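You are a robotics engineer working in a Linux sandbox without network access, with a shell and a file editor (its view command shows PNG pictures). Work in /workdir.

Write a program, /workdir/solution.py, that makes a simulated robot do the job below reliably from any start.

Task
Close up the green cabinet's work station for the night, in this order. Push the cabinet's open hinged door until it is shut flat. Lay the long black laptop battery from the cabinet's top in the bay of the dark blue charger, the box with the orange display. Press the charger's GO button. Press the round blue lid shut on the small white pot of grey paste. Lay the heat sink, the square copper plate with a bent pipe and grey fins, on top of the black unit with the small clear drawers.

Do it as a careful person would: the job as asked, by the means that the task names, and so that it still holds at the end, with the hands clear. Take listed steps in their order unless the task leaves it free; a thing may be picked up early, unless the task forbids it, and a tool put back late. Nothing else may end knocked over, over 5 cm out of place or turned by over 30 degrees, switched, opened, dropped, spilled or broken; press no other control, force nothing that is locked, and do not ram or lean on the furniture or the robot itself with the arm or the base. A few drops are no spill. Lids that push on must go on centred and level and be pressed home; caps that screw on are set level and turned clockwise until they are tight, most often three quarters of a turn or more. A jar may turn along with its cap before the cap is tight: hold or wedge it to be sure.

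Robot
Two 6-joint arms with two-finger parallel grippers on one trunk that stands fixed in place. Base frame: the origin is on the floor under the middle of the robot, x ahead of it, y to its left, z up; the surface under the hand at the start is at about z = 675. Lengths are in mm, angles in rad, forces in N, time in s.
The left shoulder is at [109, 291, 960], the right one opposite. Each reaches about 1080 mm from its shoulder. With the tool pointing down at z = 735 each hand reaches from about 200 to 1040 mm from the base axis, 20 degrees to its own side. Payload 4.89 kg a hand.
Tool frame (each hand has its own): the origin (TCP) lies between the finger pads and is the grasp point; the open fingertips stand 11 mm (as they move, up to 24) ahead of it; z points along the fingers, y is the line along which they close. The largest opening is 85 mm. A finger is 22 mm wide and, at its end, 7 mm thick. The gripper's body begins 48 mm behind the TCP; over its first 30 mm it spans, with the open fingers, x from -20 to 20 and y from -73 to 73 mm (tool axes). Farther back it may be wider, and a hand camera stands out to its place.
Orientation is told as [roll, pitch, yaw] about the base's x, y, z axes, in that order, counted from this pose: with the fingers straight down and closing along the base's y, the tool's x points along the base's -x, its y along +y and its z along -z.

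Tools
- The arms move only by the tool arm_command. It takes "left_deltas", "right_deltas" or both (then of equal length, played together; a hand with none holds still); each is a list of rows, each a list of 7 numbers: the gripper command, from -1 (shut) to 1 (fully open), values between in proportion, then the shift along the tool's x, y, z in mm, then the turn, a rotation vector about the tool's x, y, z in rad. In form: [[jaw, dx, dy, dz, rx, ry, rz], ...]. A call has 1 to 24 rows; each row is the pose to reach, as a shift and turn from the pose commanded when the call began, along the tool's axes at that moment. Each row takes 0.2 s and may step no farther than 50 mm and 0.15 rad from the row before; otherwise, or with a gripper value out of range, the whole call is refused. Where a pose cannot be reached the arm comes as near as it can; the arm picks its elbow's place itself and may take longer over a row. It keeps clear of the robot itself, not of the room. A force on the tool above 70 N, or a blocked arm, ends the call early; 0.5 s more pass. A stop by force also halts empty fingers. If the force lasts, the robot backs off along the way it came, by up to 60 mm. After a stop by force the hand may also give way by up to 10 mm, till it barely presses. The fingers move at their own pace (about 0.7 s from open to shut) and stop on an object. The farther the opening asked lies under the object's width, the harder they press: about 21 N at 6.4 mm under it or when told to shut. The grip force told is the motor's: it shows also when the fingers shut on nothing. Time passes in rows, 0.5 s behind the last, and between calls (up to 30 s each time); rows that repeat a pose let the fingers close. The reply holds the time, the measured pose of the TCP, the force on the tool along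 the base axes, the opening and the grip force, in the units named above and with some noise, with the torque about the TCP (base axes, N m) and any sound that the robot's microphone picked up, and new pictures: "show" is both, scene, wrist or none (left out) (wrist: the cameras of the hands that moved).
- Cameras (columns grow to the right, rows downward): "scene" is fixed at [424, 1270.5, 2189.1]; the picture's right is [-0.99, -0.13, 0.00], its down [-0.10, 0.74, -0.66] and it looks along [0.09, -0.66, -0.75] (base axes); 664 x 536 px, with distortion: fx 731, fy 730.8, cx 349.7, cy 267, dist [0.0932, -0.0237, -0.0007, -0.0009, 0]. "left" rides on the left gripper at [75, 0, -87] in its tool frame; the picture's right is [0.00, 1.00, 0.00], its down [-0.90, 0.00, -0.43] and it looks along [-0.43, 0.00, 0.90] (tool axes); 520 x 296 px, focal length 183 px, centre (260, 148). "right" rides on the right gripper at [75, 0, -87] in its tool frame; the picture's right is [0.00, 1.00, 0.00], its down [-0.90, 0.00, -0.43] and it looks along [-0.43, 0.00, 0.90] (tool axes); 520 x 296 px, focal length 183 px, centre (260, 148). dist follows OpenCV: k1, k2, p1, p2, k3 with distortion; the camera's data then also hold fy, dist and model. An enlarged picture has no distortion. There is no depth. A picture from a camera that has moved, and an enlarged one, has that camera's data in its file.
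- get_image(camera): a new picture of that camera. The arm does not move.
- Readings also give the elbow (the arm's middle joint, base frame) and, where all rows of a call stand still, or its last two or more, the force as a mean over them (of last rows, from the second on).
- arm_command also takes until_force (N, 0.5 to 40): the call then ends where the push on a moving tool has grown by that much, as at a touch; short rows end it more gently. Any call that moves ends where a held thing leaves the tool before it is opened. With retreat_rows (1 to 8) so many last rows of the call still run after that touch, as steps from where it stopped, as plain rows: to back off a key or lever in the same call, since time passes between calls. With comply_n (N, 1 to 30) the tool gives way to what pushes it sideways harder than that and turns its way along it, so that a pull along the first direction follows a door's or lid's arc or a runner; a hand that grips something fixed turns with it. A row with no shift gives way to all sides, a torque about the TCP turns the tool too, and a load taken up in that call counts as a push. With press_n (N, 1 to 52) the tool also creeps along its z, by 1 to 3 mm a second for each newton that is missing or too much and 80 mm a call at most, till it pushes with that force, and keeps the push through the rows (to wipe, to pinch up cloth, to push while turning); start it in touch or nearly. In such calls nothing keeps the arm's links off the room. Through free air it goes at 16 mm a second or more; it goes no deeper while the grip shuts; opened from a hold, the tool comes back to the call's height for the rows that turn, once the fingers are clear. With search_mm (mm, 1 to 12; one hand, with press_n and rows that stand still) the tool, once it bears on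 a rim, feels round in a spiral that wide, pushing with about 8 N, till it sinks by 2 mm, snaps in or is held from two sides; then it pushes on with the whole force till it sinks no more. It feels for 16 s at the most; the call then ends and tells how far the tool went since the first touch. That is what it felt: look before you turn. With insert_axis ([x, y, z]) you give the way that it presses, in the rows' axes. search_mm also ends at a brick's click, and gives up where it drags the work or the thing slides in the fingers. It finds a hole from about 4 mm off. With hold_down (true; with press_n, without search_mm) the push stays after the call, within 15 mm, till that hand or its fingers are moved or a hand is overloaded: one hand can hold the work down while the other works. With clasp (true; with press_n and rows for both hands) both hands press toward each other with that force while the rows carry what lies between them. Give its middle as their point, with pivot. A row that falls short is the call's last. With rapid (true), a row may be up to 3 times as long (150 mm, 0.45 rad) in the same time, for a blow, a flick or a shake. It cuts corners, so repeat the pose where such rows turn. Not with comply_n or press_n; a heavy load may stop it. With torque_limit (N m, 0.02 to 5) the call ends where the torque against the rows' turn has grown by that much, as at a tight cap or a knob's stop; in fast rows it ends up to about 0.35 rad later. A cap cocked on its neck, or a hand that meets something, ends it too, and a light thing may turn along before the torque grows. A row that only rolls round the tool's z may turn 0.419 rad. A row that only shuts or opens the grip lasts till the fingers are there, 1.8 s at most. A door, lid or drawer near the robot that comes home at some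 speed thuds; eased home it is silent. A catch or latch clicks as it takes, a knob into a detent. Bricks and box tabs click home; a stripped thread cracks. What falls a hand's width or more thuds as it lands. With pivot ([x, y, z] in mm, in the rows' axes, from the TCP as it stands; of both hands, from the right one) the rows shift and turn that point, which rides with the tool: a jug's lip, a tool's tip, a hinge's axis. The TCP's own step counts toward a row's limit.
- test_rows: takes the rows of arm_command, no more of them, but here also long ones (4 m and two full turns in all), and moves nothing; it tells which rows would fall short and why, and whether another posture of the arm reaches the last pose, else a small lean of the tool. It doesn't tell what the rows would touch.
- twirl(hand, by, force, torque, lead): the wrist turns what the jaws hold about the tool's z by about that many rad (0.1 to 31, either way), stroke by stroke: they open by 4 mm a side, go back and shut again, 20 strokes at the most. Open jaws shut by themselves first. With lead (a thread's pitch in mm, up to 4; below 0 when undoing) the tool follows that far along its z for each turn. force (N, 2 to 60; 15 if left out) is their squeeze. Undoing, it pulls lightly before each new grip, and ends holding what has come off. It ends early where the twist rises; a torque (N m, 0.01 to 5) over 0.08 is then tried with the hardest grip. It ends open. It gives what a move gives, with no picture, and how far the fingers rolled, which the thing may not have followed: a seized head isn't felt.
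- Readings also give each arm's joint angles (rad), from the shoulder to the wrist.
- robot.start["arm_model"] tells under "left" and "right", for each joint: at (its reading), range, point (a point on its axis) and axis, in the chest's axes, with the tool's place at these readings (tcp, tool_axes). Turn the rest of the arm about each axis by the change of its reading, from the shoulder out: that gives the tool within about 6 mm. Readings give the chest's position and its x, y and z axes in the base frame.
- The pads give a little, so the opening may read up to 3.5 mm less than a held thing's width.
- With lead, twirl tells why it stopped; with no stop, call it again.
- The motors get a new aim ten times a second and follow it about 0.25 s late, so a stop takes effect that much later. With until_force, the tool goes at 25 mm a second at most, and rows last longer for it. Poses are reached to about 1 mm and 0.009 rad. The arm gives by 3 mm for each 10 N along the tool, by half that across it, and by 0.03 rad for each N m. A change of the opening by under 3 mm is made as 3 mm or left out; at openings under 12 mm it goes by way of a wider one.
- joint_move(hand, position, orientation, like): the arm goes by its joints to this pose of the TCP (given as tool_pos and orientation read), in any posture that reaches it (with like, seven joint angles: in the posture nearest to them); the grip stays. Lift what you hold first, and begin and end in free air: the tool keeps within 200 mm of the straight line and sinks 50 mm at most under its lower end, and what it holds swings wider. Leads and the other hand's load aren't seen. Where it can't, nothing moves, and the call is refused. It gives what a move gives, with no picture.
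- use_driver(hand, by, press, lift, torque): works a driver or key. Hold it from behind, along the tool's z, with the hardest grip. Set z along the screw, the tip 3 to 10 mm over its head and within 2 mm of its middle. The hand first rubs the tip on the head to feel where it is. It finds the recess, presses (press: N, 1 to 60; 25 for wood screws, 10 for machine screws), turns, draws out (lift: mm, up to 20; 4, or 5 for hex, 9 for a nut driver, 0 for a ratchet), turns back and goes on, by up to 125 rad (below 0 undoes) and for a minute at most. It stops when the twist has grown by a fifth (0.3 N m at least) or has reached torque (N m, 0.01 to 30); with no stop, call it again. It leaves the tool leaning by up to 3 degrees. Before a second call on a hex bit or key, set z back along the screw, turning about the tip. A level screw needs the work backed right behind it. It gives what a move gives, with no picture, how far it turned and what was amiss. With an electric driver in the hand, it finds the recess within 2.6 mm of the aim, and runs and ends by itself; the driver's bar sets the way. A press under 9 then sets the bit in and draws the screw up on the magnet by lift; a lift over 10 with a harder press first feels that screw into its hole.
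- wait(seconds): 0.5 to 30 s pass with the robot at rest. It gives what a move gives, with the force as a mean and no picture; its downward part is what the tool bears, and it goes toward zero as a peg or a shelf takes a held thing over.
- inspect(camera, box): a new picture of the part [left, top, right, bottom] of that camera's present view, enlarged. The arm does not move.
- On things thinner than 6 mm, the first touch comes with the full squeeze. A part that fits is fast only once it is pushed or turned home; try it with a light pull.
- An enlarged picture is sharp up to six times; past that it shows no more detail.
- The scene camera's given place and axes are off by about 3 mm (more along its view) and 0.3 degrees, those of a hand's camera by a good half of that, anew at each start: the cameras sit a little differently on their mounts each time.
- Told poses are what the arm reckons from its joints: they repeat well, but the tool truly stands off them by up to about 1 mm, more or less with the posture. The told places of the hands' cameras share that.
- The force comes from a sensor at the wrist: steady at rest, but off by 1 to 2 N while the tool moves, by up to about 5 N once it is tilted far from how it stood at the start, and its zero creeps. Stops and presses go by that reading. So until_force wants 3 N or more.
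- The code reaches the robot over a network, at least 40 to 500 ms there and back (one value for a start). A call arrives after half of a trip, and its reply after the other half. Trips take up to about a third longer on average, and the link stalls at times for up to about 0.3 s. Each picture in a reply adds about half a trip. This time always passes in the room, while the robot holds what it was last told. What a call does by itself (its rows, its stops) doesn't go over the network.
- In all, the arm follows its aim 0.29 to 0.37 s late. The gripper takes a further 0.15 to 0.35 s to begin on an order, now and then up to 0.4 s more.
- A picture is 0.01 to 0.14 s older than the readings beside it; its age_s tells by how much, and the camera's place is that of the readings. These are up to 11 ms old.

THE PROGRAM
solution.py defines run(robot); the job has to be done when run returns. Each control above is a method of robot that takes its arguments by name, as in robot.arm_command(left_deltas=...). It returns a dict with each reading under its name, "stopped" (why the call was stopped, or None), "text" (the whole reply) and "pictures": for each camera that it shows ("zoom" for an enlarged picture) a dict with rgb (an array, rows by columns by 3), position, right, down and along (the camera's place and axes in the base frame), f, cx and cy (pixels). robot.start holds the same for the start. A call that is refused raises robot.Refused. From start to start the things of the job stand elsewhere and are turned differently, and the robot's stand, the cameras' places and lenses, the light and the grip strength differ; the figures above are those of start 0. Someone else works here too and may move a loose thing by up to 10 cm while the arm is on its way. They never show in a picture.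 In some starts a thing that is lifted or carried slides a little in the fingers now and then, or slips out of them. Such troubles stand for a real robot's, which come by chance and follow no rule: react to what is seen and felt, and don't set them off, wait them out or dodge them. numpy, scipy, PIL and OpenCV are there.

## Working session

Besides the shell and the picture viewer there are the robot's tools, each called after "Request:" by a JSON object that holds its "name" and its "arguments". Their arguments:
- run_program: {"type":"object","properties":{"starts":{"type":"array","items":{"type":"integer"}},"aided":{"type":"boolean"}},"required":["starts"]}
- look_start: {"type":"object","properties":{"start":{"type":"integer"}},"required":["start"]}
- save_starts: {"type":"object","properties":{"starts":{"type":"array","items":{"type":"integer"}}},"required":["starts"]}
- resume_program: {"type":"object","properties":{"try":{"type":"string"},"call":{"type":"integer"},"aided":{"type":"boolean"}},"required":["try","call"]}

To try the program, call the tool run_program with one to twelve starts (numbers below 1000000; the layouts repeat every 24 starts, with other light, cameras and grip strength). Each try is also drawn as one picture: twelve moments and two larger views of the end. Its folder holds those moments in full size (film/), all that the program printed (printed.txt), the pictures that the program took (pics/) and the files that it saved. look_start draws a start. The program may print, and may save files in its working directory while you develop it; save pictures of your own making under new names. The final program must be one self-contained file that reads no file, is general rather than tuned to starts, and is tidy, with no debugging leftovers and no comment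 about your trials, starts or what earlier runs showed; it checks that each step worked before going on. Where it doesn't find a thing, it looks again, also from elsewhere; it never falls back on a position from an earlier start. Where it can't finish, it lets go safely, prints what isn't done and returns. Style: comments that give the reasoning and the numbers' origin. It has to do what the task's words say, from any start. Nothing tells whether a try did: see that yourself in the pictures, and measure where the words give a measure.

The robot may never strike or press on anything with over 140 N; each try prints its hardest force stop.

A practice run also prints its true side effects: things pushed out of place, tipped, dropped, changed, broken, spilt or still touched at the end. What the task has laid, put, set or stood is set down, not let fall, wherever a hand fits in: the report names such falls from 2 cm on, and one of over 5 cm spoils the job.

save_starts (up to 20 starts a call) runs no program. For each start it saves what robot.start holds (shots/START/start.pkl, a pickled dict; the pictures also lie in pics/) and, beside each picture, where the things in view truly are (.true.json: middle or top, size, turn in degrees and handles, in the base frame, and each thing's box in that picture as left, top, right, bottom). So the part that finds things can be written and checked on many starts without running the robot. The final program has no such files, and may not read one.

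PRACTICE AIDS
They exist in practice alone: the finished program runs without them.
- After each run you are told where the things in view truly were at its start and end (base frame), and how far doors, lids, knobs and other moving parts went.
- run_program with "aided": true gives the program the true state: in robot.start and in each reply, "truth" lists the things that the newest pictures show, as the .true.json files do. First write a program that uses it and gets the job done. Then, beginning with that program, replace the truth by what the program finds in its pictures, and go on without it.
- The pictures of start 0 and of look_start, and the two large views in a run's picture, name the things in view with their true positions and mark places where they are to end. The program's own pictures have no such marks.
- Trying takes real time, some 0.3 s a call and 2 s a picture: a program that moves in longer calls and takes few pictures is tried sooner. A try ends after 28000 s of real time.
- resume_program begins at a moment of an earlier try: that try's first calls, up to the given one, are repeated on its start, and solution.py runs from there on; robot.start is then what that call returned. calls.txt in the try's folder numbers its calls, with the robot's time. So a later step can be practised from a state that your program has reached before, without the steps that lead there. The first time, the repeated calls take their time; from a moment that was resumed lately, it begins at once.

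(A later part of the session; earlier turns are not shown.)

Request:
{"name": "run_program", "arguments": {"starts": [1,2,0], "aided": true}}

```text
start 1: the program ran to its end; ended at 198 s after 127 calls; force stops 0; side effects: none; picture: runs/012_start1/film.png
truly, at the start (base frame, mm): green cabinet left door middle [436.0, 243.0, 341.0], turned to 15.0 degrees (shut 0.0, open 100.0); high-capacity spare battery middle [811.0, -3.0, 686.0], turned 91.0 degrees; battery charger bay top [655.0, 50.0, 693.0], turned -90.0 degrees; charge button middle [606.0, -30.0, 707.0], slid to -0.0 (shut 0.0, open 2.0); thermal paste pot middle [731.0, 222.0, 685.0], turned -101.0 degrees; copper heat sink middle [950.0, 260.0, 680.0], turned 21.0 degrees; small parts cabinet top top [920.0, -140.0, 975.0], turned -90.0 degrees
truly, at the end (base frame, mm): green cabinet left door middle [485.0, 238.0, 341.0], turned to -0.0 degrees (shut 0.0, open 100.0); high-capacity spare battery middle [655.0, 48.0, 703.0], turned -90.0 degrees; battery charger bay top [655.0, 50.0, 693.0], turned -90.0 degrees; charge button middle [606.0, -30.0, 707.0], slid to -0.0 (shut 0.0, open 2.0); thermal paste pot middle [731.0, 222.0, 685.0], turned -101.0 degrees; copper heat sink middle [950.0, 260.0, 680.0], turned 21.0 degrees; battery charger middle [638.0, 50.0, 690.0], turned -90.0 degrees; top left small parts cabinet drawer middle [915.0, 5.0, 923.0], slid to 0.0 (shut 0.0, open 125.0); second left small parts cabinet drawer middle [915.0, 5.0, 850.0], slid to 0.0 (shut 0.0, open 125.0); third left small parts cabinet drawer middle [915.0, 5.0, 777.0], slid to 0.0 (shut 0.0, open 125.0); top second small parts cabinet drawer middle [915.0, -92.0, 923.0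], slid to 0.0 (shut 0.0, open 125.0); laptop processor middle [876.0, -92.0, 761.0], turned -90.0 degrees; second second small parts cabinet drawer middle [915.0, -92.0, 850.0], slid to 0.0 (shut 0.0, open 125.0); third second small parts cabinet drawer middle [915.0, -92.0, 777.0], slid to 0.0 (shut 0.0, open 125.0); bottom left small parts cabinet drawer middle [915.0, 5.0, 704.0], slid to 0.0 (shut 0.0, open 125.0); battery charger cord middle [909.0, 147.0, 703.0]
truly, parts that move: green cabinet left door turns from 0 (shut) to 100 (open) degrees: 15 at the start, -0 to 15 on the way, -0 at the end; charge button slides from 0 (shut) to 2 (open) mm: -0 at the start, -0 to -0 on the way, -0 at the end; top left small parts cabinet drawer slides from 0 (shut) to 125 (open) mm: 0 at the start, 0 to 0 on the way, 0 at the end; second left small parts cabinet drawer slides from 0 (shut) to 125 (open) mm: 0 at the start, 0 to 0 on the way, 0 at the end; top second small parts cabinet drawer slides from 0 (shut) to 125 (open) mm: 0 at the start, 0 to 0 on the way, 0 at the end; green cabinet right door turns from 0 (shut) to 100 (open) degrees: 0 at the start, 0 to 0 on the way, 0 at the end; third left small parts cabinet drawer slides from 0 (shut) to 125 (open) mm: 0 at the start, 0 to 0 on the way, 0 at the end; second second small parts cabinet drawer slides from 0 (shut) to 125 (open) mm: 0 at the start, 0 to 0 on the way, 0 at the end
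lay the battery in the charger: no room for the fingertips
lay the battery in the charger: the battery isn't where it was
lay the battery in the charger: the battery isn't where it was
lay the battery in the charger: the battery isn't where it was
lay the battery in the charger: the battery isn't where it was
lay the battery in the charger: the battery isn't where it was
lay the battery in the charger: the battery isn't where it was
lay the battery in the charger: the battery isn't where it was
Not done: lay the battery in the charger, press GO, press the lid on the pot, lay the heat sink on the unit, withdraw

start 2: the program ran to its end; ended at 424 s after 225 calls; force stops 0; side effects: none; picture: runs/012_start2/film.png
truly, at the start (base frame, mm): green cabinet left door middle [436.0, 393.0, 341.0], turned to 15.0 degrees (shut 0.0, open 100.0); high-capacity spare battery middle [797.0, 183.0, 684.0], turned -114.0 degrees; battery charger bay top [654.0, 200.0, 693.0], turned -90.0 degrees; charge button middle [606.0, 120.0, 707.0], slid to -0.0 (shut 0.0, open 2.0); thermal paste pot middle [521.0, 322.0, 685.0], turned -140.0 degrees; copper heat sink middle [834.0, 413.0, 680.0], turned -168.0 degrees; small parts cabinet top top [920.0, 10.0, 975.0], turned -90.0 degrees
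truly, at the end (base frame, mm): green cabinet left door middle [485.0, 388.0, 341.0], turned to -0.0 degrees (shut 0.0, open 100.0); high-capacity spare battery middle [655.0, 200.0, 703.0], turned -90.0 degrees; battery charger bay top [655.0, 200.0, 693.0], turned -89.0 degrees; charge button middle [607.0, 120.0, 707.0], slid to -0.0 (shut 0.0, open 2.0); thermal paste pot middle [521.0, 322.0, 685.0], turned -140.0 degrees; copper heat sink middle [834.0, 413.0, 680.0], turned -168.0 degrees; battery charger middle [638.0, 200.0, 690.0], turned -89.0 degrees; top left small parts cabinet drawer middle [915.0, 155.0, 923.0], slid to 0.0 (shut 0.0, open 125.0); second left small parts cabinet drawer middle [915.0, 155.0, 850.0], slid to 0.0 (shut 0.0, open 125.0); wireless card middle [881.0, 155.0, 761.0], turned -90.0 degrees; third left small parts cabinet drawer middle [915.0, 155.0, 777.0], slid to 0.0 (shut 0.0, open 125.0); wireless card middle [917.0, 155.0, 761.0], turned -90.0 degrees; top second small parts cabinet drawer middle [915.0, 58.0, 923.0], slid to 0.0 (shut 0.0, open 125.0); laptop processor middle [877.0, 58.0, 761.0], turned -90.0 degrees; second second small parts cabinet drawer middle [915.0, 58.0, 850.0], slid to 0.0 (shut 0.0, open 125.0); plastic paste spreader middle [583.0, 414.0, 678.0], turned -10.0 degrees
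truly, parts that move: green cabinet left door turns from 0 (shut) to 100 (open) degrees: 15 at the start, -0 to 15 on the way, -0 at the end; charge button slides from 0 (shut) to 2 (open) mm: -0 at the start, -0 to -0 on the way, -0 at the end; top left small parts cabinet drawer slides from 0 (shut) to 125 (open) mm: 0 at the start, 0 to 0 on the way, 0 at the end; second left small parts cabinet drawer slides from 0 (shut) to 125 (open) mm: 0 at the start, 0 to 0 on the way, 0 at the end; top second small parts cabinet drawer slides from 0 (shut) to 125 (open) mm: 0 at the start, 0 to 0 on the way, 0 at the end; green cabinet right door turns from 0 (shut) to 100 (open) degrees: 0 at the start, 0 to 0 on the way, 0 at the end; third left small parts cabinet drawer slides from 0 (shut) to 125 (open) mm: 0 at the start, 0 to 0 on the way, 0 at the end; second second small parts cabinet drawer slides from 0 (shut) to 125 (open) mm: 0 at the start, 0 to 0 on the way, 0 at the end
lay the battery in the charger: no grasp on the battery
lay the battery in the charger: no grasp on the battery
lay the battery in the charger: no room for the fingertips
lay the battery in the charger: the battery isn't where it was
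lay the battery in the charger: the battery isn't where it was
lay the battery in the charger: the battery isn't where it was
lay the battery in the charger: the battery isn't where it was
lay the battery in the charger: the battery isn't where it was
Not done: lay the battery in the charger, press GO, press the lid on the pot, lay the heat sink on the unit, withdraw

start 0: the program ran to its end; ended at 225 s after 142 calls; force stops 0; side effects: none; picture: runs/012_start0/film.png
truly, at the start (base frame, mm): green cabinet left door middle [436.0, 343.0, 341.0], turned to 15.0 degrees (shut 0.0, open 100.0); high-capacity spare battery middle [780.0, 115.0, 689.0], turned -91.0 degrees; battery charger bay top [655.0, 150.0, 693.0], turned -90.0 degrees; charge button middle [606.0, 70.0, 707.0], slid to -0.0 (shut 0.0, open 2.0); thermal paste pot middle [724.0, 321.0, 685.0], turned -137.0 degrees; copper heat sink middle [836.0, 339.0, 680.0], turned 88.0 degrees; small parts cabinet top top [920.0, -40.0, 975.0], turned -90.0 degrees
truly, at the end (base frame, mm): green cabinet left door middle [485.0, 338.0, 341.0], turned to -0.0 degrees (shut 0.0, open 100.0); high-capacity spare battery middle [655.0, 147.0, 709.0], turned -91.0 degrees; battery charger bay top [655.0, 150.0, 693.0], turned -90.0 degrees; charge button middle [606.0, 70.0, 707.0], slid to -0.0 (shut 0.0, open 2.0); thermal paste pot middle [724.0, 321.0, 685.0], turned -137.0 degrees; copper heat sink middle [836.0, 339.0, 680.0], turned 88.0 degrees; small parts cabinet top top [920.0, -40.0, 975.0], turned -90.0 degrees; battery charger middle [638.0, 150.0, 690.0], turned -90.0 degrees; top left small parts cabinet drawer middle [915.0, 105.0, 923.0], slid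 to 0.0 (shut 0.0, open 125.0); second left small parts cabinet drawer middle [915.0, 105.0, 850.0], slid to 0.0 (shut 0.0, open 125.0); wireless card middle [881.0, 105.0, 761.0], turned -90.0 degrees; third left small parts cabinet drawer middle [915.0, 105.0, 777.0], slid to 0.0 (shut 0.0, open 125.0); top second small parts cabinet drawer middle [915.0, 8.0, 923.0], slid to 0.0 (shut 0.0, open 125.0); laptop processor middle [877.0, 8.0, 761.0], turned -90.0 degrees; second second small parts cabinet drawer middle [915.0, 8.0, 850.0], slid to 0.0 (shut 0.0, open 125.0); third second small parts cabinet drawer middle [915.0, 8.0, 777.0], slid to 0.0 (shut 0.0, open 125.0)
truly, parts that move: green cabinet left door turns from 0 (shut) to 100 (open) degrees: 15 at the start, -0 to 15 on the way, -0 at the end; charge button slides from 0 (shut) to 2 (open) mm: -0 at the start, -0 to -0 on the way, -0 at the end; top left small parts cabinet drawer slides from 0 (shut) to 125 (open) mm: 0 at the start, 0 to 0 on the way, 0 at the end; second left small parts cabinet drawer slides from 0 (shut) to 125 (open) mm: 0 at the start, 0 to 0 on the way, 0 at the end; top second small parts cabinet drawer slides from 0 (shut) to 125 (open) mm: 0 at the start, 0 to 0 on the way, 0 at the end; green cabinet right door turns from 0 (shut) to 100 (open) degrees: 0 at the start, 0 to 0 on the way, 0 at the end; third left small parts cabinet drawer slides from 0 (shut) to 125 (open) mm: 0 at the start, 0 to 0 on the way, 0 at the end; second second small parts cabinet drawer slides from 0 (shut) to 125 (open) mm: 0 at the start, 0 to 0 on the way, 0 at the end
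lay the battery in the charger: the battery slipped out of the fingers
lay the battery in the charger: no room for the fingertips
lay the battery in the charger: the battery isn't where it was
lay the battery in the charger: the battery isn't where it was
lay the battery in the charger: the battery isn't where it was
lay the battery in the charger: the battery isn't where it was
lay the battery in the charger: the battery isn't where it was
lay the battery in the charger: the battery isn't where it was
Not done: lay the battery in the charger, press GO, press the lid on the pot, lay the heat sink on the unit, withdraw
```

```bash
cd /workdir; cat > dev/lg.sh <<'E'
# lg.sh run from-pattern nlines
sed -n "/$2/,\$p" runs/$1/log.txt | head -${3:-40} | sed -E "s/(seat_battery|close_pot|shelve_sink)>//; s/\{'camera.*//; s/>move//; s/locate>measure>//" | cut -c1-${4:-150}
E
sh dev/lg.sh 012_start0 "seat_battery>locate" 78 | grep -v search
```

```text
19 29.9 locate>travel 7 [682.0 149.6 876.4 0.3 5.2 0.1] F [0.1, 0.1, 0.0] w 85.2 0.0 
20 look inspect 
      fit charger [638.8 149.7 674.4 -0.0 0.1 0.1] err [ 0.8 -0.3 -0.6] yaw -90.0 tilt 0
21 32.4 locate>travel 6 [805.6 116.5 1028.6 0.1 5.1 0.1] F [0.0, 0.1, -0.1] w 85.2 0.0 
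22 look inspect 
      fit battery [778.9 115.4 676.5 8.4 0.1 89.0] err [ 0.3  0.4 -3.1] yaw -91.0 tilt 8
23 36.6 take>drag>travel 11 [763.8 115.4 784.2 -0.1 -19.9 -0.7] F [0.0, 0.0, 0.3] w 76.4 0.1 
24 37.7 take>drag 2 [786.8 115.0 718.0 0.0 -19.8 -0.7] F [-0.3, -0.1, 0.4] w 76.4 0.1 
25 39.0 take>drag>feel 4 [787.9 115.0 714.7 -0.2 -19.9 -0.6] F [0.4, 0.7, 1.3] w 76.4 0.0 TOUCH
26 42.6 take>drag>press 10 [758.5 134.6 713.4 -0.4 -20.4 -1.1] F [3.1, -0.1, 13.4] w 80.4 5.4 
27 43.8 take>drag 3 [738.9 136.0 763.7 0.4 -20.0 -1.3] F [-0.1, 0.4, -0.3] w 76.8 0.0 stopped in row 3 (left hand): the held thing left the tool; the 
28 45.2 take>drag>move 3 [736.6 135.8 781.1 -0.1 -20.1 -1.1] F [-0.1, -0.2, -0.4] w 76.8 0.0 
29 47.5 take>drag>locate>travel 7 [778.3 136.1 1029.2 0.0 5.0 -0.1] F [0.1, 0.2, 0.1] w 76.8 0.0 
30 49.2 take>drag>locate>travel>grip 3 [778.4 136.1 1029.2 0.0 5.0 -0.1] F [-0.1, 0.1, 0.2] w 85.2 0.1 
31 take>drag>look inspect 
      fit battery [757.3 126.2 677.1 4.5 0.0 85.6] err [ 0.   0.1 -2.4] yaw -95.0 tilt 1
32 52.0 take>drag>travel 7 [740.2 128.1 784.1 -0.1 -20.0 -4.6] F [0.0, 0.0, 0.1] w 76.4 0.1 
33 53.1 take>drag 2 [763.8 125.5 717.9 -0.1 -19.9 -4.6] F [0.1, 0.0, 0.5] w 76.4 0.0 
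34 54.2 take>drag>feel 4 [764.0 125.5 716.2 0.0 -20.0 -4.6] F [0.0, -0.2, 1.6] w 76.4 0.0 TOUCH
35 57.4 take>drag>press 9 [765.5 145.1 714.3 -0.6 -20.3 5.7] F [-1.7, -0.6, 14.6] w 78.0 8.0 
36 58.3 take>drag 3 [752.1 146.0 751.7 -0.2 -20.3 5.6] F [0.3, -0.1, -0.3] w 76.4 0.1 stopped in row 3 (left hand): the held thing left the tool; the 
37 59.6 take>drag>move 3 [743.3 144.4 782.4 -0.2 -20.2 5.6] F [0.2, -0.2, -0.4] w 76.4 0.1 
38 61.8 take>drag>locate>travel 7 [785.8 145.9 1029.1 -0.2 4.8 0.1] F [0.3, 0.2, 0.1] w 76.4 0.0 
39 63.5 take>drag>locate>travel>grip 3 [785.8 146.1 1028.9 -0.2 4.8 0.1] F [0.4, 0.0, 0.0] w 85.2 0.0 
40 take>drag>look inspect 
      fit battery [757.2 133.1 677.0 5.1 -0.1 88.1] err [ 0.   1.1 -2.5] yaw -92.0 tilt 1
41 67.6 take>travel 16 [760.1 179.3 778.7 0.2 -20.1 -92.2] F [0.2, 0.4, 0.7] w 66.4 0.1 
42 take>measure>look inspect 
      fit battery [758.8 131.9 677.3 0.8 0.1 88.4] err [ 0.9 -0.1 -2.2] yaw -92.0 tilt 1
43 69.1 take 3 [760.1 161.0 731.4 0.0 -20.0 -91.5] F [-0.2, 0.7, 0.7] w 66.4 0.1 
44 71.3 take>feel 8 [759.8 150.3 702.6 0.1 -20.1 -91.5] F [-0.1, 0.8, 0.8] w 66.4 0.1 
45 73.2 take>grip 3 [759.8 150.4 702.8 0.0 -20.1 -91.6] F [0.0, 0.9, 0.8] w 50.0 20.3 
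46 74.3 carry 2 [759.5 150.3 737.4 0.0 -20.0 -91.6] F [0.0, 0.7, -2.5] w 50.0 21.0 
47 76.3 carry>travel 7 [664.4 197.8 747.1 -0.1 -20.3 -89.9] F [0.0, 0.2, 0.1] w 24.8 2.0 stopped in row 7 (left hand): the held thing left the tool; t
!! lay the battery in the charger: the battery slipped out of the fingers
48 77.4 recover 2 [664.5 215.4 793.5 -0.2 -20.3 -89.9] F [-0.1, 0.5, 0.0] w 0.0 16.9 
49 81.1 survey>overview>travel 15 [643.5 330.4 1057.6 -0.2 0.1 0.5] F [0.0, 0.0, -0.3] w 0.0 17.1 
50 83.3 survey>overview>travel>grip 3 [643.6 330.5 1057.4 -0.2 0.1 0.5] F [0.3, 0.5, -0.2] w 85.2 0.0 
51 survey>overview>look get_image 
52 87.1 locate>travel 8 [673.6 129.4 876.9 -0.1 5.2 -30.1] F [0.5, 0.0, 0.4] w 85.2 0.1 
53 look inspect 
      fit charger [639.3 149.6 674.8 -0.0 -0.0 0.1] err [ 1.3 -0.4 -0.2] yaw -90.0 tilt 0
54 89.4 locate>travel 5 [765.1 151.1 1029.2 -0.1 4.9 0.1] F [0.2, 0.4, -0.2] w 85.2 0.1 
55 look inspect 
      fit battery [733.6 151.6 678.7 7.7 -0.8 92.2] err [ 0.9  1.5 -2.9] yaw -88.0 tilt 7
56 92.2 take>drag>travel 7 [717.8 150.5 784.6 0.0 -19.9 2.4] F [0.5, 0.5, 0.0] w 76.0 0.0 
57 93.3 take>drag 2 [742.3 151.5 718.1 0.2 -19.8 2.3] F [1.7, -0.6, 2.7] w 76.4 0.1 
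58 94.4 take>drag>feel 4 [742.8 151.2 717.1 0.4 -20.0 2.1] F [0.9, -0.4, 1.2] w 76.0 0.1 TOUCH
59 97.6 take>drag>press 8 [761.8 151.4 714.4 -0.6 -20.2 2.3] F [0.7, -0.9, 14.3] w 73.6 6.2 
60 99.5 take>drag 3 [740.8 151.8 775.3 0.2 -19.9 1.9] F [0.2, 0.1, -0.2] w 76.4 0.1 
61 105.2 take>drag>locate>travel 24 [756.1 194.9 891.0 0.3 5.1 90.3] F [0.3, 0.0, 0.3] w 76.4 0.0 
62 106.1 take>drag>locate>travel 1 [756.3 194.5 847.5 0.2 5.0 90.2] F [0.2, 0.3, 0.3] w 76.4 0.0 
63 107.8 take>drag>locate>travel>grip 3 [756.3 194.6 847.3 0.2 5.0 90.3] F [0.2, 0.3, 0.4] w 85.2 0.0 
64 take>drag>look inspect 
      fit battery [764.9 138.8 672.9 0.6 -0.3 85.0] err [ 2.   1.8 -5.6] yaw -95.0 tilt 2
65 113.9 take>drag>travel 24 [746.5 139.6 862.9 -0.1 -20.0 -4.6] F [-0.1, 0.1, 0.0] w 76.4 0.0 
66 115.0 take>drag>travel 2 [746.8 139.6 784.4 -0.1 -20.0 -4.6] F [0.3, -0.3, 0.5] w 76.4 0.1 
67 116.1 take>drag 2 [769.6 138.3 718.2 -0.1 -19.9 -4.6] F [0.3, 0.0, 0.1] w 76.4 0.0 
68 117.3 take>drag>feel 4 [770.8 138.0 715.6 0.0 -19.9 -4.6] F [0.3, -0.3, 0.6] w 76.4 0.0 TOUCH
69 120.2 take>drag>press 8 [771.3 155.6 712.6 -1.0 -20.4 -4.8] F [-0.3, -6.2, 15.3] w 76.0 7.3 
70 122.1 take>drag 3 [750.0 161.9 774.0 0.8 -19.4 -5.4] F [0.6, 0.0, -0.2] w 76.0 0.1 
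71 127.8 take>drag>locate>travel 24 [764.7 201.6 933.7 -0.1 4.8 89.9] F [0.5, 0.1, 0.1] w 76.0 0.1 
72 128.8 take>drag>locate>travel 2 [764.9 201.4 847.2 -0.2 4.8 89.9] F [0.3, 0.0, 0.4] w 76.0 0.1 
73 130.3 take>drag>locate>travel>grip 3 [764.9 201.5 846.9 -0.2 4.8 89.9] F [0.2, 0.2, 0.6] w 85.2 0.2 
74 take>drag>look inspect 
```

```bash
cd /workdir; sh dev/lg.sh 012_start2 "take>drag" 50 | grep -v search
```

```text
23 40.5 take>drag>travel 15 [766.6 197.1 779.4 -0.2 -30.1 -23.6] F [-0.9, 0.7, 0.9] w 76.3 0.0 
24 41.6 take>drag 2 [798.7 182.8 718.1 -0.3 -29.9 -23.5] F [-1.1, 0.1, 1.4] w 76.3 0.2 
25 43.2 take>drag>feel 4 [799.2 182.7 711.7 -0.1 -30.0 -23.6] F [-0.6, 1.2, 1.8] w 76.3 0.5 TOUCH
26 46.1 take>drag>press 11 [780.5 222.1 710.8 -0.2 -30.6 -14.0] F [1.1, -3.3, 11.6] w 78.4 4.3 
27 47.3 take>drag 3 [753.2 230.4 760.8 0.0 -30.2 -13.8] F [-0.6, 0.6, 0.7] w 76.3 0.1 stopped in row 3 (left hand): the held thing left the tool; the 
28 48.8 take>drag>move 4 [750.4 230.8 773.6 0.0 -30.1 -13.8] F [-1.2, 0.9, 0.9] w 76.3 0.1 
29 51.3 take>drag>locate>travel 8 [806.0 222.6 1029.2 0.1 4.9 0.0] F [-0.1, 0.0, -0.4] w 76.3 0.1 
30 53.0 take>drag>locate>travel>grip 3 [806.1 222.6 1029.4 0.1 4.9 0.0] F [0.0, -0.1, 0.1] w 85.2 0.0 
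31 take>drag>look inspect 
      fit battery [786.4 204.9 674.5 2.8 -0.5 69.5] err [-0.2  1.7  0. ] yaw -111.0 tilt 0
32 57.1 take>drag>travel 13 [770.3 210.7 783.5 0.0 -20.0 -20.2] F [0.0, 0.3, 0.8] w 76.3 0.1 
33 58.2 take>drag 2 [792.6 202.3 717.9 0.0 -19.9 -20.2] F [-0.7, 0.9, 1.0] w 76.3 0.0 
34 59.6 take>drag>feel 4 [792.2 202.5 710.9 0.0 -19.9 -20.2] F [-0.5, 0.8, 1.8] w 76.3 0.1 TOUCH
35 63.0 take>drag>press 9 [793.9 222.3 711.9 -0.2 -20.2 -10.8] F [-2.2, -1.1, 16.0] w 73.2 6.4 
36 64.3 take>drag 3 [772.6 227.2 769.7 0.1 -20.0 -10.9] F [-0.3, 0.7, 0.7] w 76.3 0.1 
37 67.4 take>drag>locate>travel 11 [816.2 224.1 1029.0 0.0 5.0 0.3] F [0.4, -0.5, 0.3] w 76.3 0.1 
38 69.1 take>drag>locate>travel>grip 3 [815.8 224.1 1029.7 -0.1 5.1 0.3] F [0.1, 0.1, 0.1] w 85.2 0.0 
39 take>drag>look inspect 
      fit battery [792.0 204.7 674.5 3.4 -0.3 72.9] err [-0.4  1.5 -0. ] yaw -107.0 tilt 0
40 73.2 take>drag>travel 13 [775.6 209.9 784.1 -0.1 -20.3 -16.8] F [-0.6, 0.4, 0.9] w 76.3 0.0 
41 74.3 take>drag 2 [798.7 202.7 718.0 -0.1 -20.2 -16.8] F [-0.4, 0.6, 0.9] w 76.3 0.1 
42 75.8 take>drag>feel 4 [798.5 203.0 711.2 0.0 -20.2 -16.8] F [-0.4, 1.0, 1.0] w 76.3 0.3 TOUCH
43 79.3 take>drag>press 9 [800.7 223.2 710.3 -0.2 -20.4 -7.3] F [2.1, -0.7, 12.7] w 78.4 3.2 
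44 80.5 take>drag 3 [779.0 225.3 764.4 0.3 -19.6 -7.0] F [-0.2, 0.5, 0.5] w 76.9 0.0 stopped in row 3 (left hand): the held thing left the tool; the c
45 82.1 take>drag>move 4 [777.5 226.1 777.4 0.1 -20.0 -6.9] F [-0.6, 0.9, 0.0] w 76.9 0.1 
46 85.2 take>drag>locate>travel 11 [821.5 222.8 1028.6 0.2 5.1 0.1] F [-0.2, 0.1, -0.3] w 76.9 0.1 
47 87.0 take>drag>locate>travel>grip 3 [821.6 222.8 1028.6 0.2 5.1 0.1] F [0.2, 0.0, 0.3] w 85.2 0.1 
48 take>drag>look inspect 
      fit battery [796.5 205.5 674.8 3.6 -0.2 75.6] err [-0.9  1.3  0.3] yaw -104.0 tilt 0
49 91.2 take>drag>travel 14 [766.2 212.9 779.6 -0.1 -30.0 -14.5] F [-1.2, 1.0, 1.3] w 76.3 0.1 
50 92.4 take>drag 2 [800.2 204.6 719.2 0.0 -29.9 -14.5] F [-0.7, 0.7, 1.6] w 76.3 0.0 
51 93.8 take>drag>feel 4 [800.3 204.9 711.8 0.0 -29.9 -14.5] F [-0.8, 1.2, 2.6] w 76.3 0.5 TOUCH
52 96.3 take>drag>press 9 [781.9 222.9 711.1 -0.2 -30.7 -14.3] F [2.9, -3.1, 12.0] w 78.1 3.5 
53 97.6 take>drag 3 [753.8 230.6 760.7 0.1 -30.1 -14.2] F [-0.7, 1.0, 0.6] w 76.3 0.1 stopped in row 3 (left hand): the held thing left the tool; the 
54 99.2 take>drag>move 4 [751.6 232.0 773.6 0.1 -30.1 -14.2] F [-1.2, 0.8, 0.9] w 76.3 0.0 
55 101.7 take>drag>locate>travel 8 [805.8 224.0 1029.5 0.0 5.0 0.0] F [-0.4, 0.3, 0.4] w 76.3 0.1 
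56 103.5 take>drag>locate>travel>grip 3 [805.8 224.0 1029.4 0.0 5.1 0.0] F [0.4, 0.1, 0.4] w 85.2 0.0 
57 take>drag>look inspect 
      fit battery [786.2 205.8 674.5 2.7 -0.6 69.5] err [-0.4  1.5 -0. ] yaw -111.0 tilt 0
58 107.7 take>drag>travel 13 [770.1 212.0 784.3 -0.1 -20.2 -20.6] F [-0.7, 0.6, 0.9] w 76.3 0.1 
59 108.8 take>drag 2 [791.4 203.4 718.2 -0.1 -20.1 -20.6] F [-0.5, 0.9, 1.3] w 76.3 0.0 
60 110.3 take>drag>feel 4 [792.4 203.9 711.0 0.0 -20.2 -20.6] F [-0.4, 0.4, 1.1] w 76.3 0.1 TOUCH
61 112.8 take>drag>press 9 [792.6 221.4 709.8 -0.3 -20.0 -11.1] F [-1.9, -2.9, 12.5] w 79.0 4.9 
62 113.8 take>drag 3 [783.8 227.6 737.2 0.3 -20.1 -10.0] F [-0.7, 1.6, 0.4] w 76.3 0.0 stopped in row 2 (left hand): the held thing left the tool; the
63 115.2 take>drag>move 3 [772.3 229.0 777.5 -0.1 -19.9 -10.4] F [-0.2, 0.6, -0.1] w 76.3 0.0 
64 118.4 take>drag>locate>travel 12 [815.5 223.4 1030.2 0.0 5.0 0.2] F [0.4, 0.0, -0.5] w 76.3 0.1 
```

```bash
cd /workdir; python3 dev/show.py pics/a.png 3 1 runs/012_start2/p0{22,31,39,48}.pkl! runs/010_start2/p035.pkl! runs/012_start0/p0{22,31,40,42,55,64,74}.pkl!
```

```text
(no output)
```

View /workdir/pics/a.png

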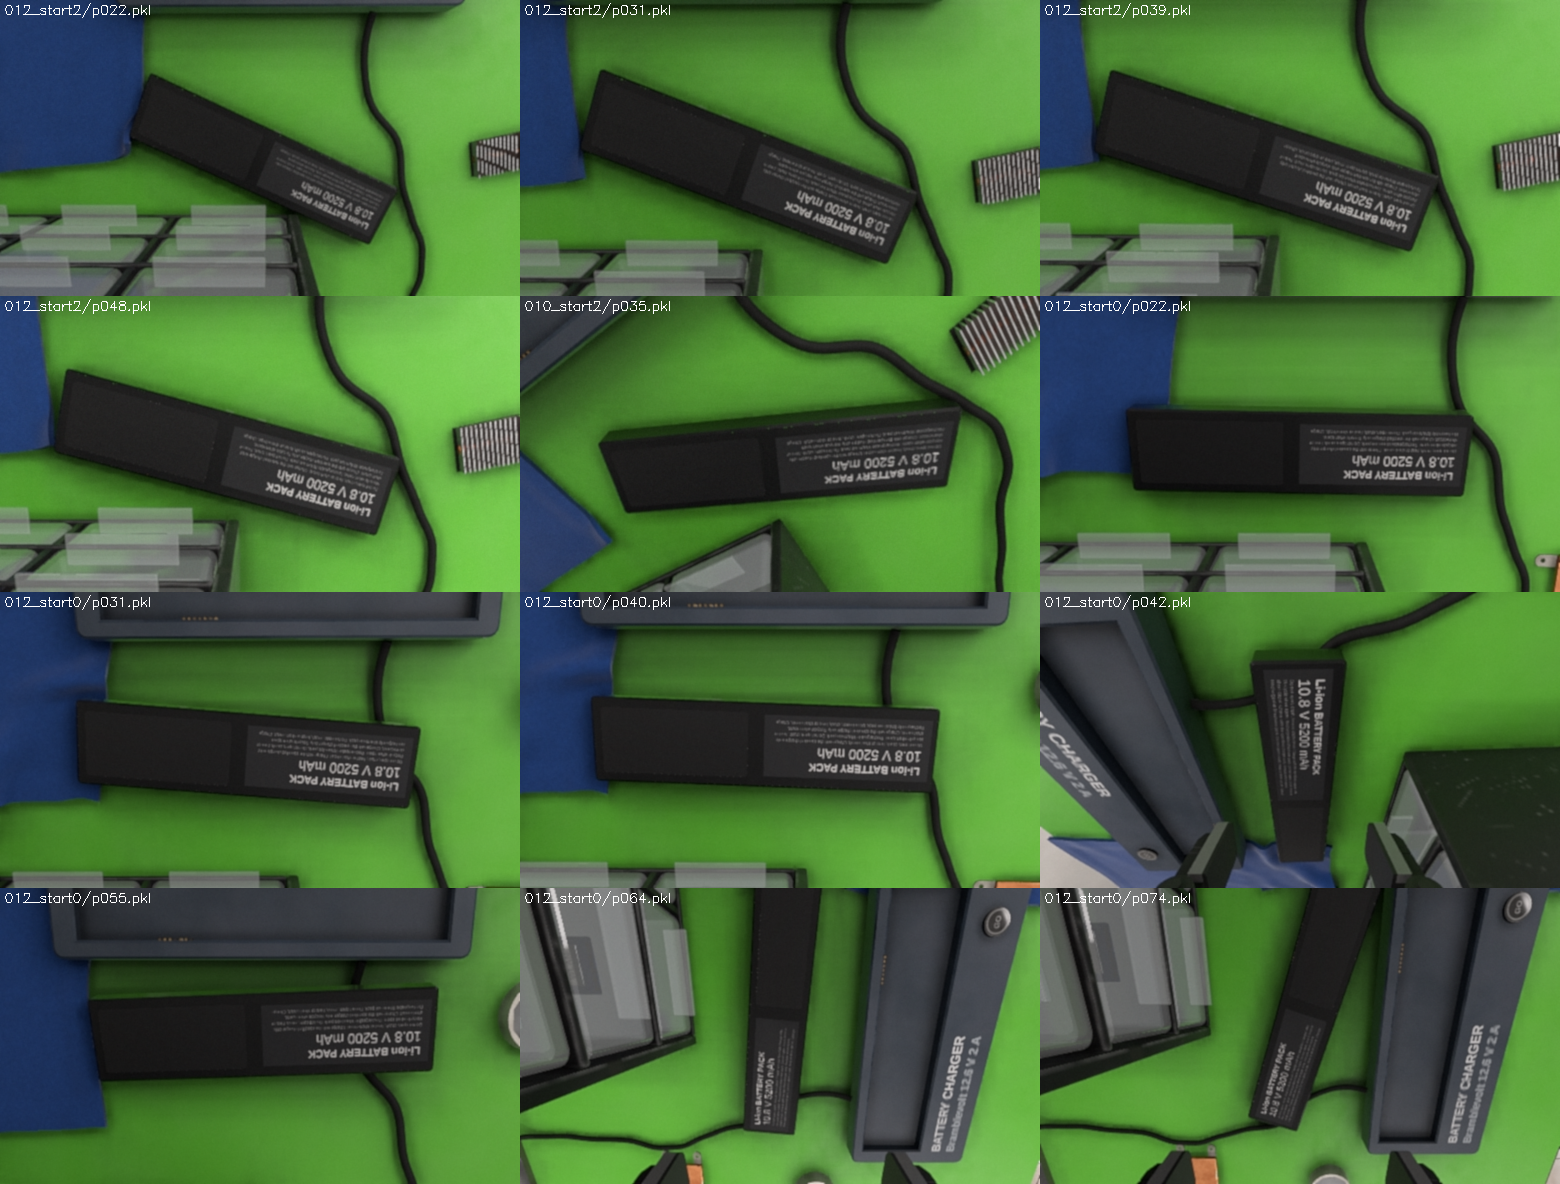

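```bash
cd /workdir; for s in 1 2 0; do grep -B3 -A9 "align>look" runs/012_start$s/log.txt | sed -E "s/(seat_battery|close_pot|shelve_sink)>//; s/\{'camera.*//; s/>move//" | cut -c1-130 | head -12; echo; done; python3 dev/t3.py battery pics/a.png runs/012_start? | grep align
```

```text
45 77.5 carry 2 [756.7 26.4 738.0 0.2 -20.1 -71.6] F [1.0, -0.3, -3.2] w 50.1 35.7 
46 83.2 carry>travel 24 [699.9 8.5 1020.8 -0.2 -20.0 20.6] F [0.5, -0.9, -3.2] w 50.1 35.8 
47 88.0 carry>travel 20 [657.0 -5.3 747.6 0.0 -20.0 89.9] F [0.3, -0.4, -2.7] w 50.1 35.7 
48 align>look inspect 
      fit battery [658.1 13.9 719.6 0.1 -0.8 -90.2] err [1.1 0.  0.1] yaw -90.0 tilt 0
      fit charger [639.5 43.7 675.0 0.0 0.0 -0.4] err [ 1.5 -6.3 -0. ] yaw -90.0 tilt 0
49 89.5 move 3 [655.0 24.3 739.1 0.0 -20.8 89.4] F [0.4, -0.6, -2.8] w 50.1 35.2 
50 90.8 feel 6 [655.0 24.2 733.3 0.0 -20.8 89.4] F [-0.1, -0.2, -2.5] w 50.1 35.7 TOUCH
51 91.8 move 1 [655.1 24.7 747.0 0.0 -20.7 89.9] F [0.3, -0.5, -3.0] w 50.1 35.5 
52 93.1 carry>travel 3 [655.8 -6.8 747.0 0.0 -20.7 89.8] F [0.1, 0.0, -3.0] w 50.1 35.5 
53 align>look inspect 
      fit battery [657.0 12.4 719.4 0.1 -0.7 -90.3] err [ 2.  -0.4 -0.1] yaw -90.0 tilt 0

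171 345.7 take>grip 3 [799.7 242.6 703.1 0.1 -20.0 -103.9] F [0.0, -0.5, 0.6] w 49.9 19.6 
172 346.8 carry 2 [799.6 242.3 738.0 0.1 -19.9 -103.8] F [-0.7, -0.1, -3.1] w 49.9 19.7 
173 349.2 carry>travel 8 [652.9 255.2 747.3 0.0 -20.1 -90.1] F [-0.2, 0.2, -2.2] w 49.9 19.9 
174 align>look inspect 
      fit battery [652.8 237.1 719.2 -0.1 0.2 -90.2] err [-0.2  3.1 -0.3] yaw -90.0 tilt 0
      fit charger [637.7 202.5 675.0 -0.0 -0.0 0.6] err [-0.3  2.5 -0. ] yaw -89.0 tilt 0
175 350.7 move 3 [654.0 221.0 738.7 0.4 -20.2 -89.7] F [-0.7, 0.4, -3.0] w 49.9 19.8 
176 352.3 feel 6 [654.0 220.8 728.7 0.3 -20.2 -89.7] F [-0.9, 0.3, -1.4] w 49.9 20.1 TOUCH
177 354.1 release>grip 3 [654.0 220.8 728.8 0.3 -20.2 -89.8] F [-0.9, 0.3, 0.4] w 61.7 0.1 
178 355.2 release 2 [654.0 220.9 773.2 0.4 -20.2 -89.8] F [-0.7, 0.3, -0.1] w 61.7 0.0 
!! lay the battery in the charger: no room for the fingertips
179 356.3 recover 2 [653.4 238.2 819.8 0.4 -20.2 -89.7] F [-0.5, -0.2, 0.1] w 61.7 0.1 

79 140.4 take>grip 3 [748.1 123.1 702.3 -0.2 -10.1 72.7] F [0.4, -0.2, 0.4] w 50.4 20.7 
80 141.5 carry 2 [747.7 123.3 736.6 -0.2 -10.0 72.7] F [0.5, 0.0, -3.0] w 50.4 21.0 
81 143.2 carry>travel 5 [655.7 98.8 745.3 -0.2 -10.1 89.9] F [1.0, -0.2, -2.9] w 50.4 20.8 
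82 align>look inspect 
      fit battery [657.7 117.0 718.0 -0.0 -0.5 -89.4] err [ 1.7 -0.9 -3.5] yaw -90.0 tilt 2
      fit charger [640.3 145.5 674.9 0.0 -0.0 0.0] err [ 2.3 -4.5 -0.1] yaw -90.0 tilt 0
83 144.7 move 3 [654.0 127.3 737.9 -0.2 -10.6 89.3] F [0.9, -0.2, -2.4] w 50.4 21.1 
84 146.3 feel 6 [654.8 127.5 728.0 -0.3 -10.4 89.4] F [0.3, 0.1, 0.1] w 50.0 21.1 TOUCH
85 148.0 release>grip 3 [654.8 127.5 728.0 -0.4 -10.5 89.4] F [0.7, -0.4, 0.1] w 62.8 0.0 
86 148.8 release 1 [654.4 126.7 772.4 -0.6 -10.8 89.4] F [0.6, -0.2, -0.3] w 62.8 0.0 
!! lay the battery in the charger: no room for the fingertips
87 150.0 recover 2 [653.8 116.3 821.1 -0.7 -10.9 89.4] F [0.6, 0.2, -0.4] w 62.8 0.2 

012_start0 82 align [-10.  90.] (array([ 1.7, -0.9, -3.5]), array([ -0. ,  -0.5, -89.4])) (-90.0, 2)
012_start1 48 align [-20.  90.] (array([1.1, 0. , 0.1]), array([  0.1,  -0.8, -90.2])) (-90.0, 0)
012_start1 53 align [-21.  90.] (array([ 2. , -0.4, -0.1]), array([  0.1,  -0.7, -90.3])) (-90.0, 0)
012_start2 174 align [-20. -90.] (array([-0.2,  3.1, -0.3]), array([ -0.1,   0.2, -90.2])) (-90.0, 0)
```

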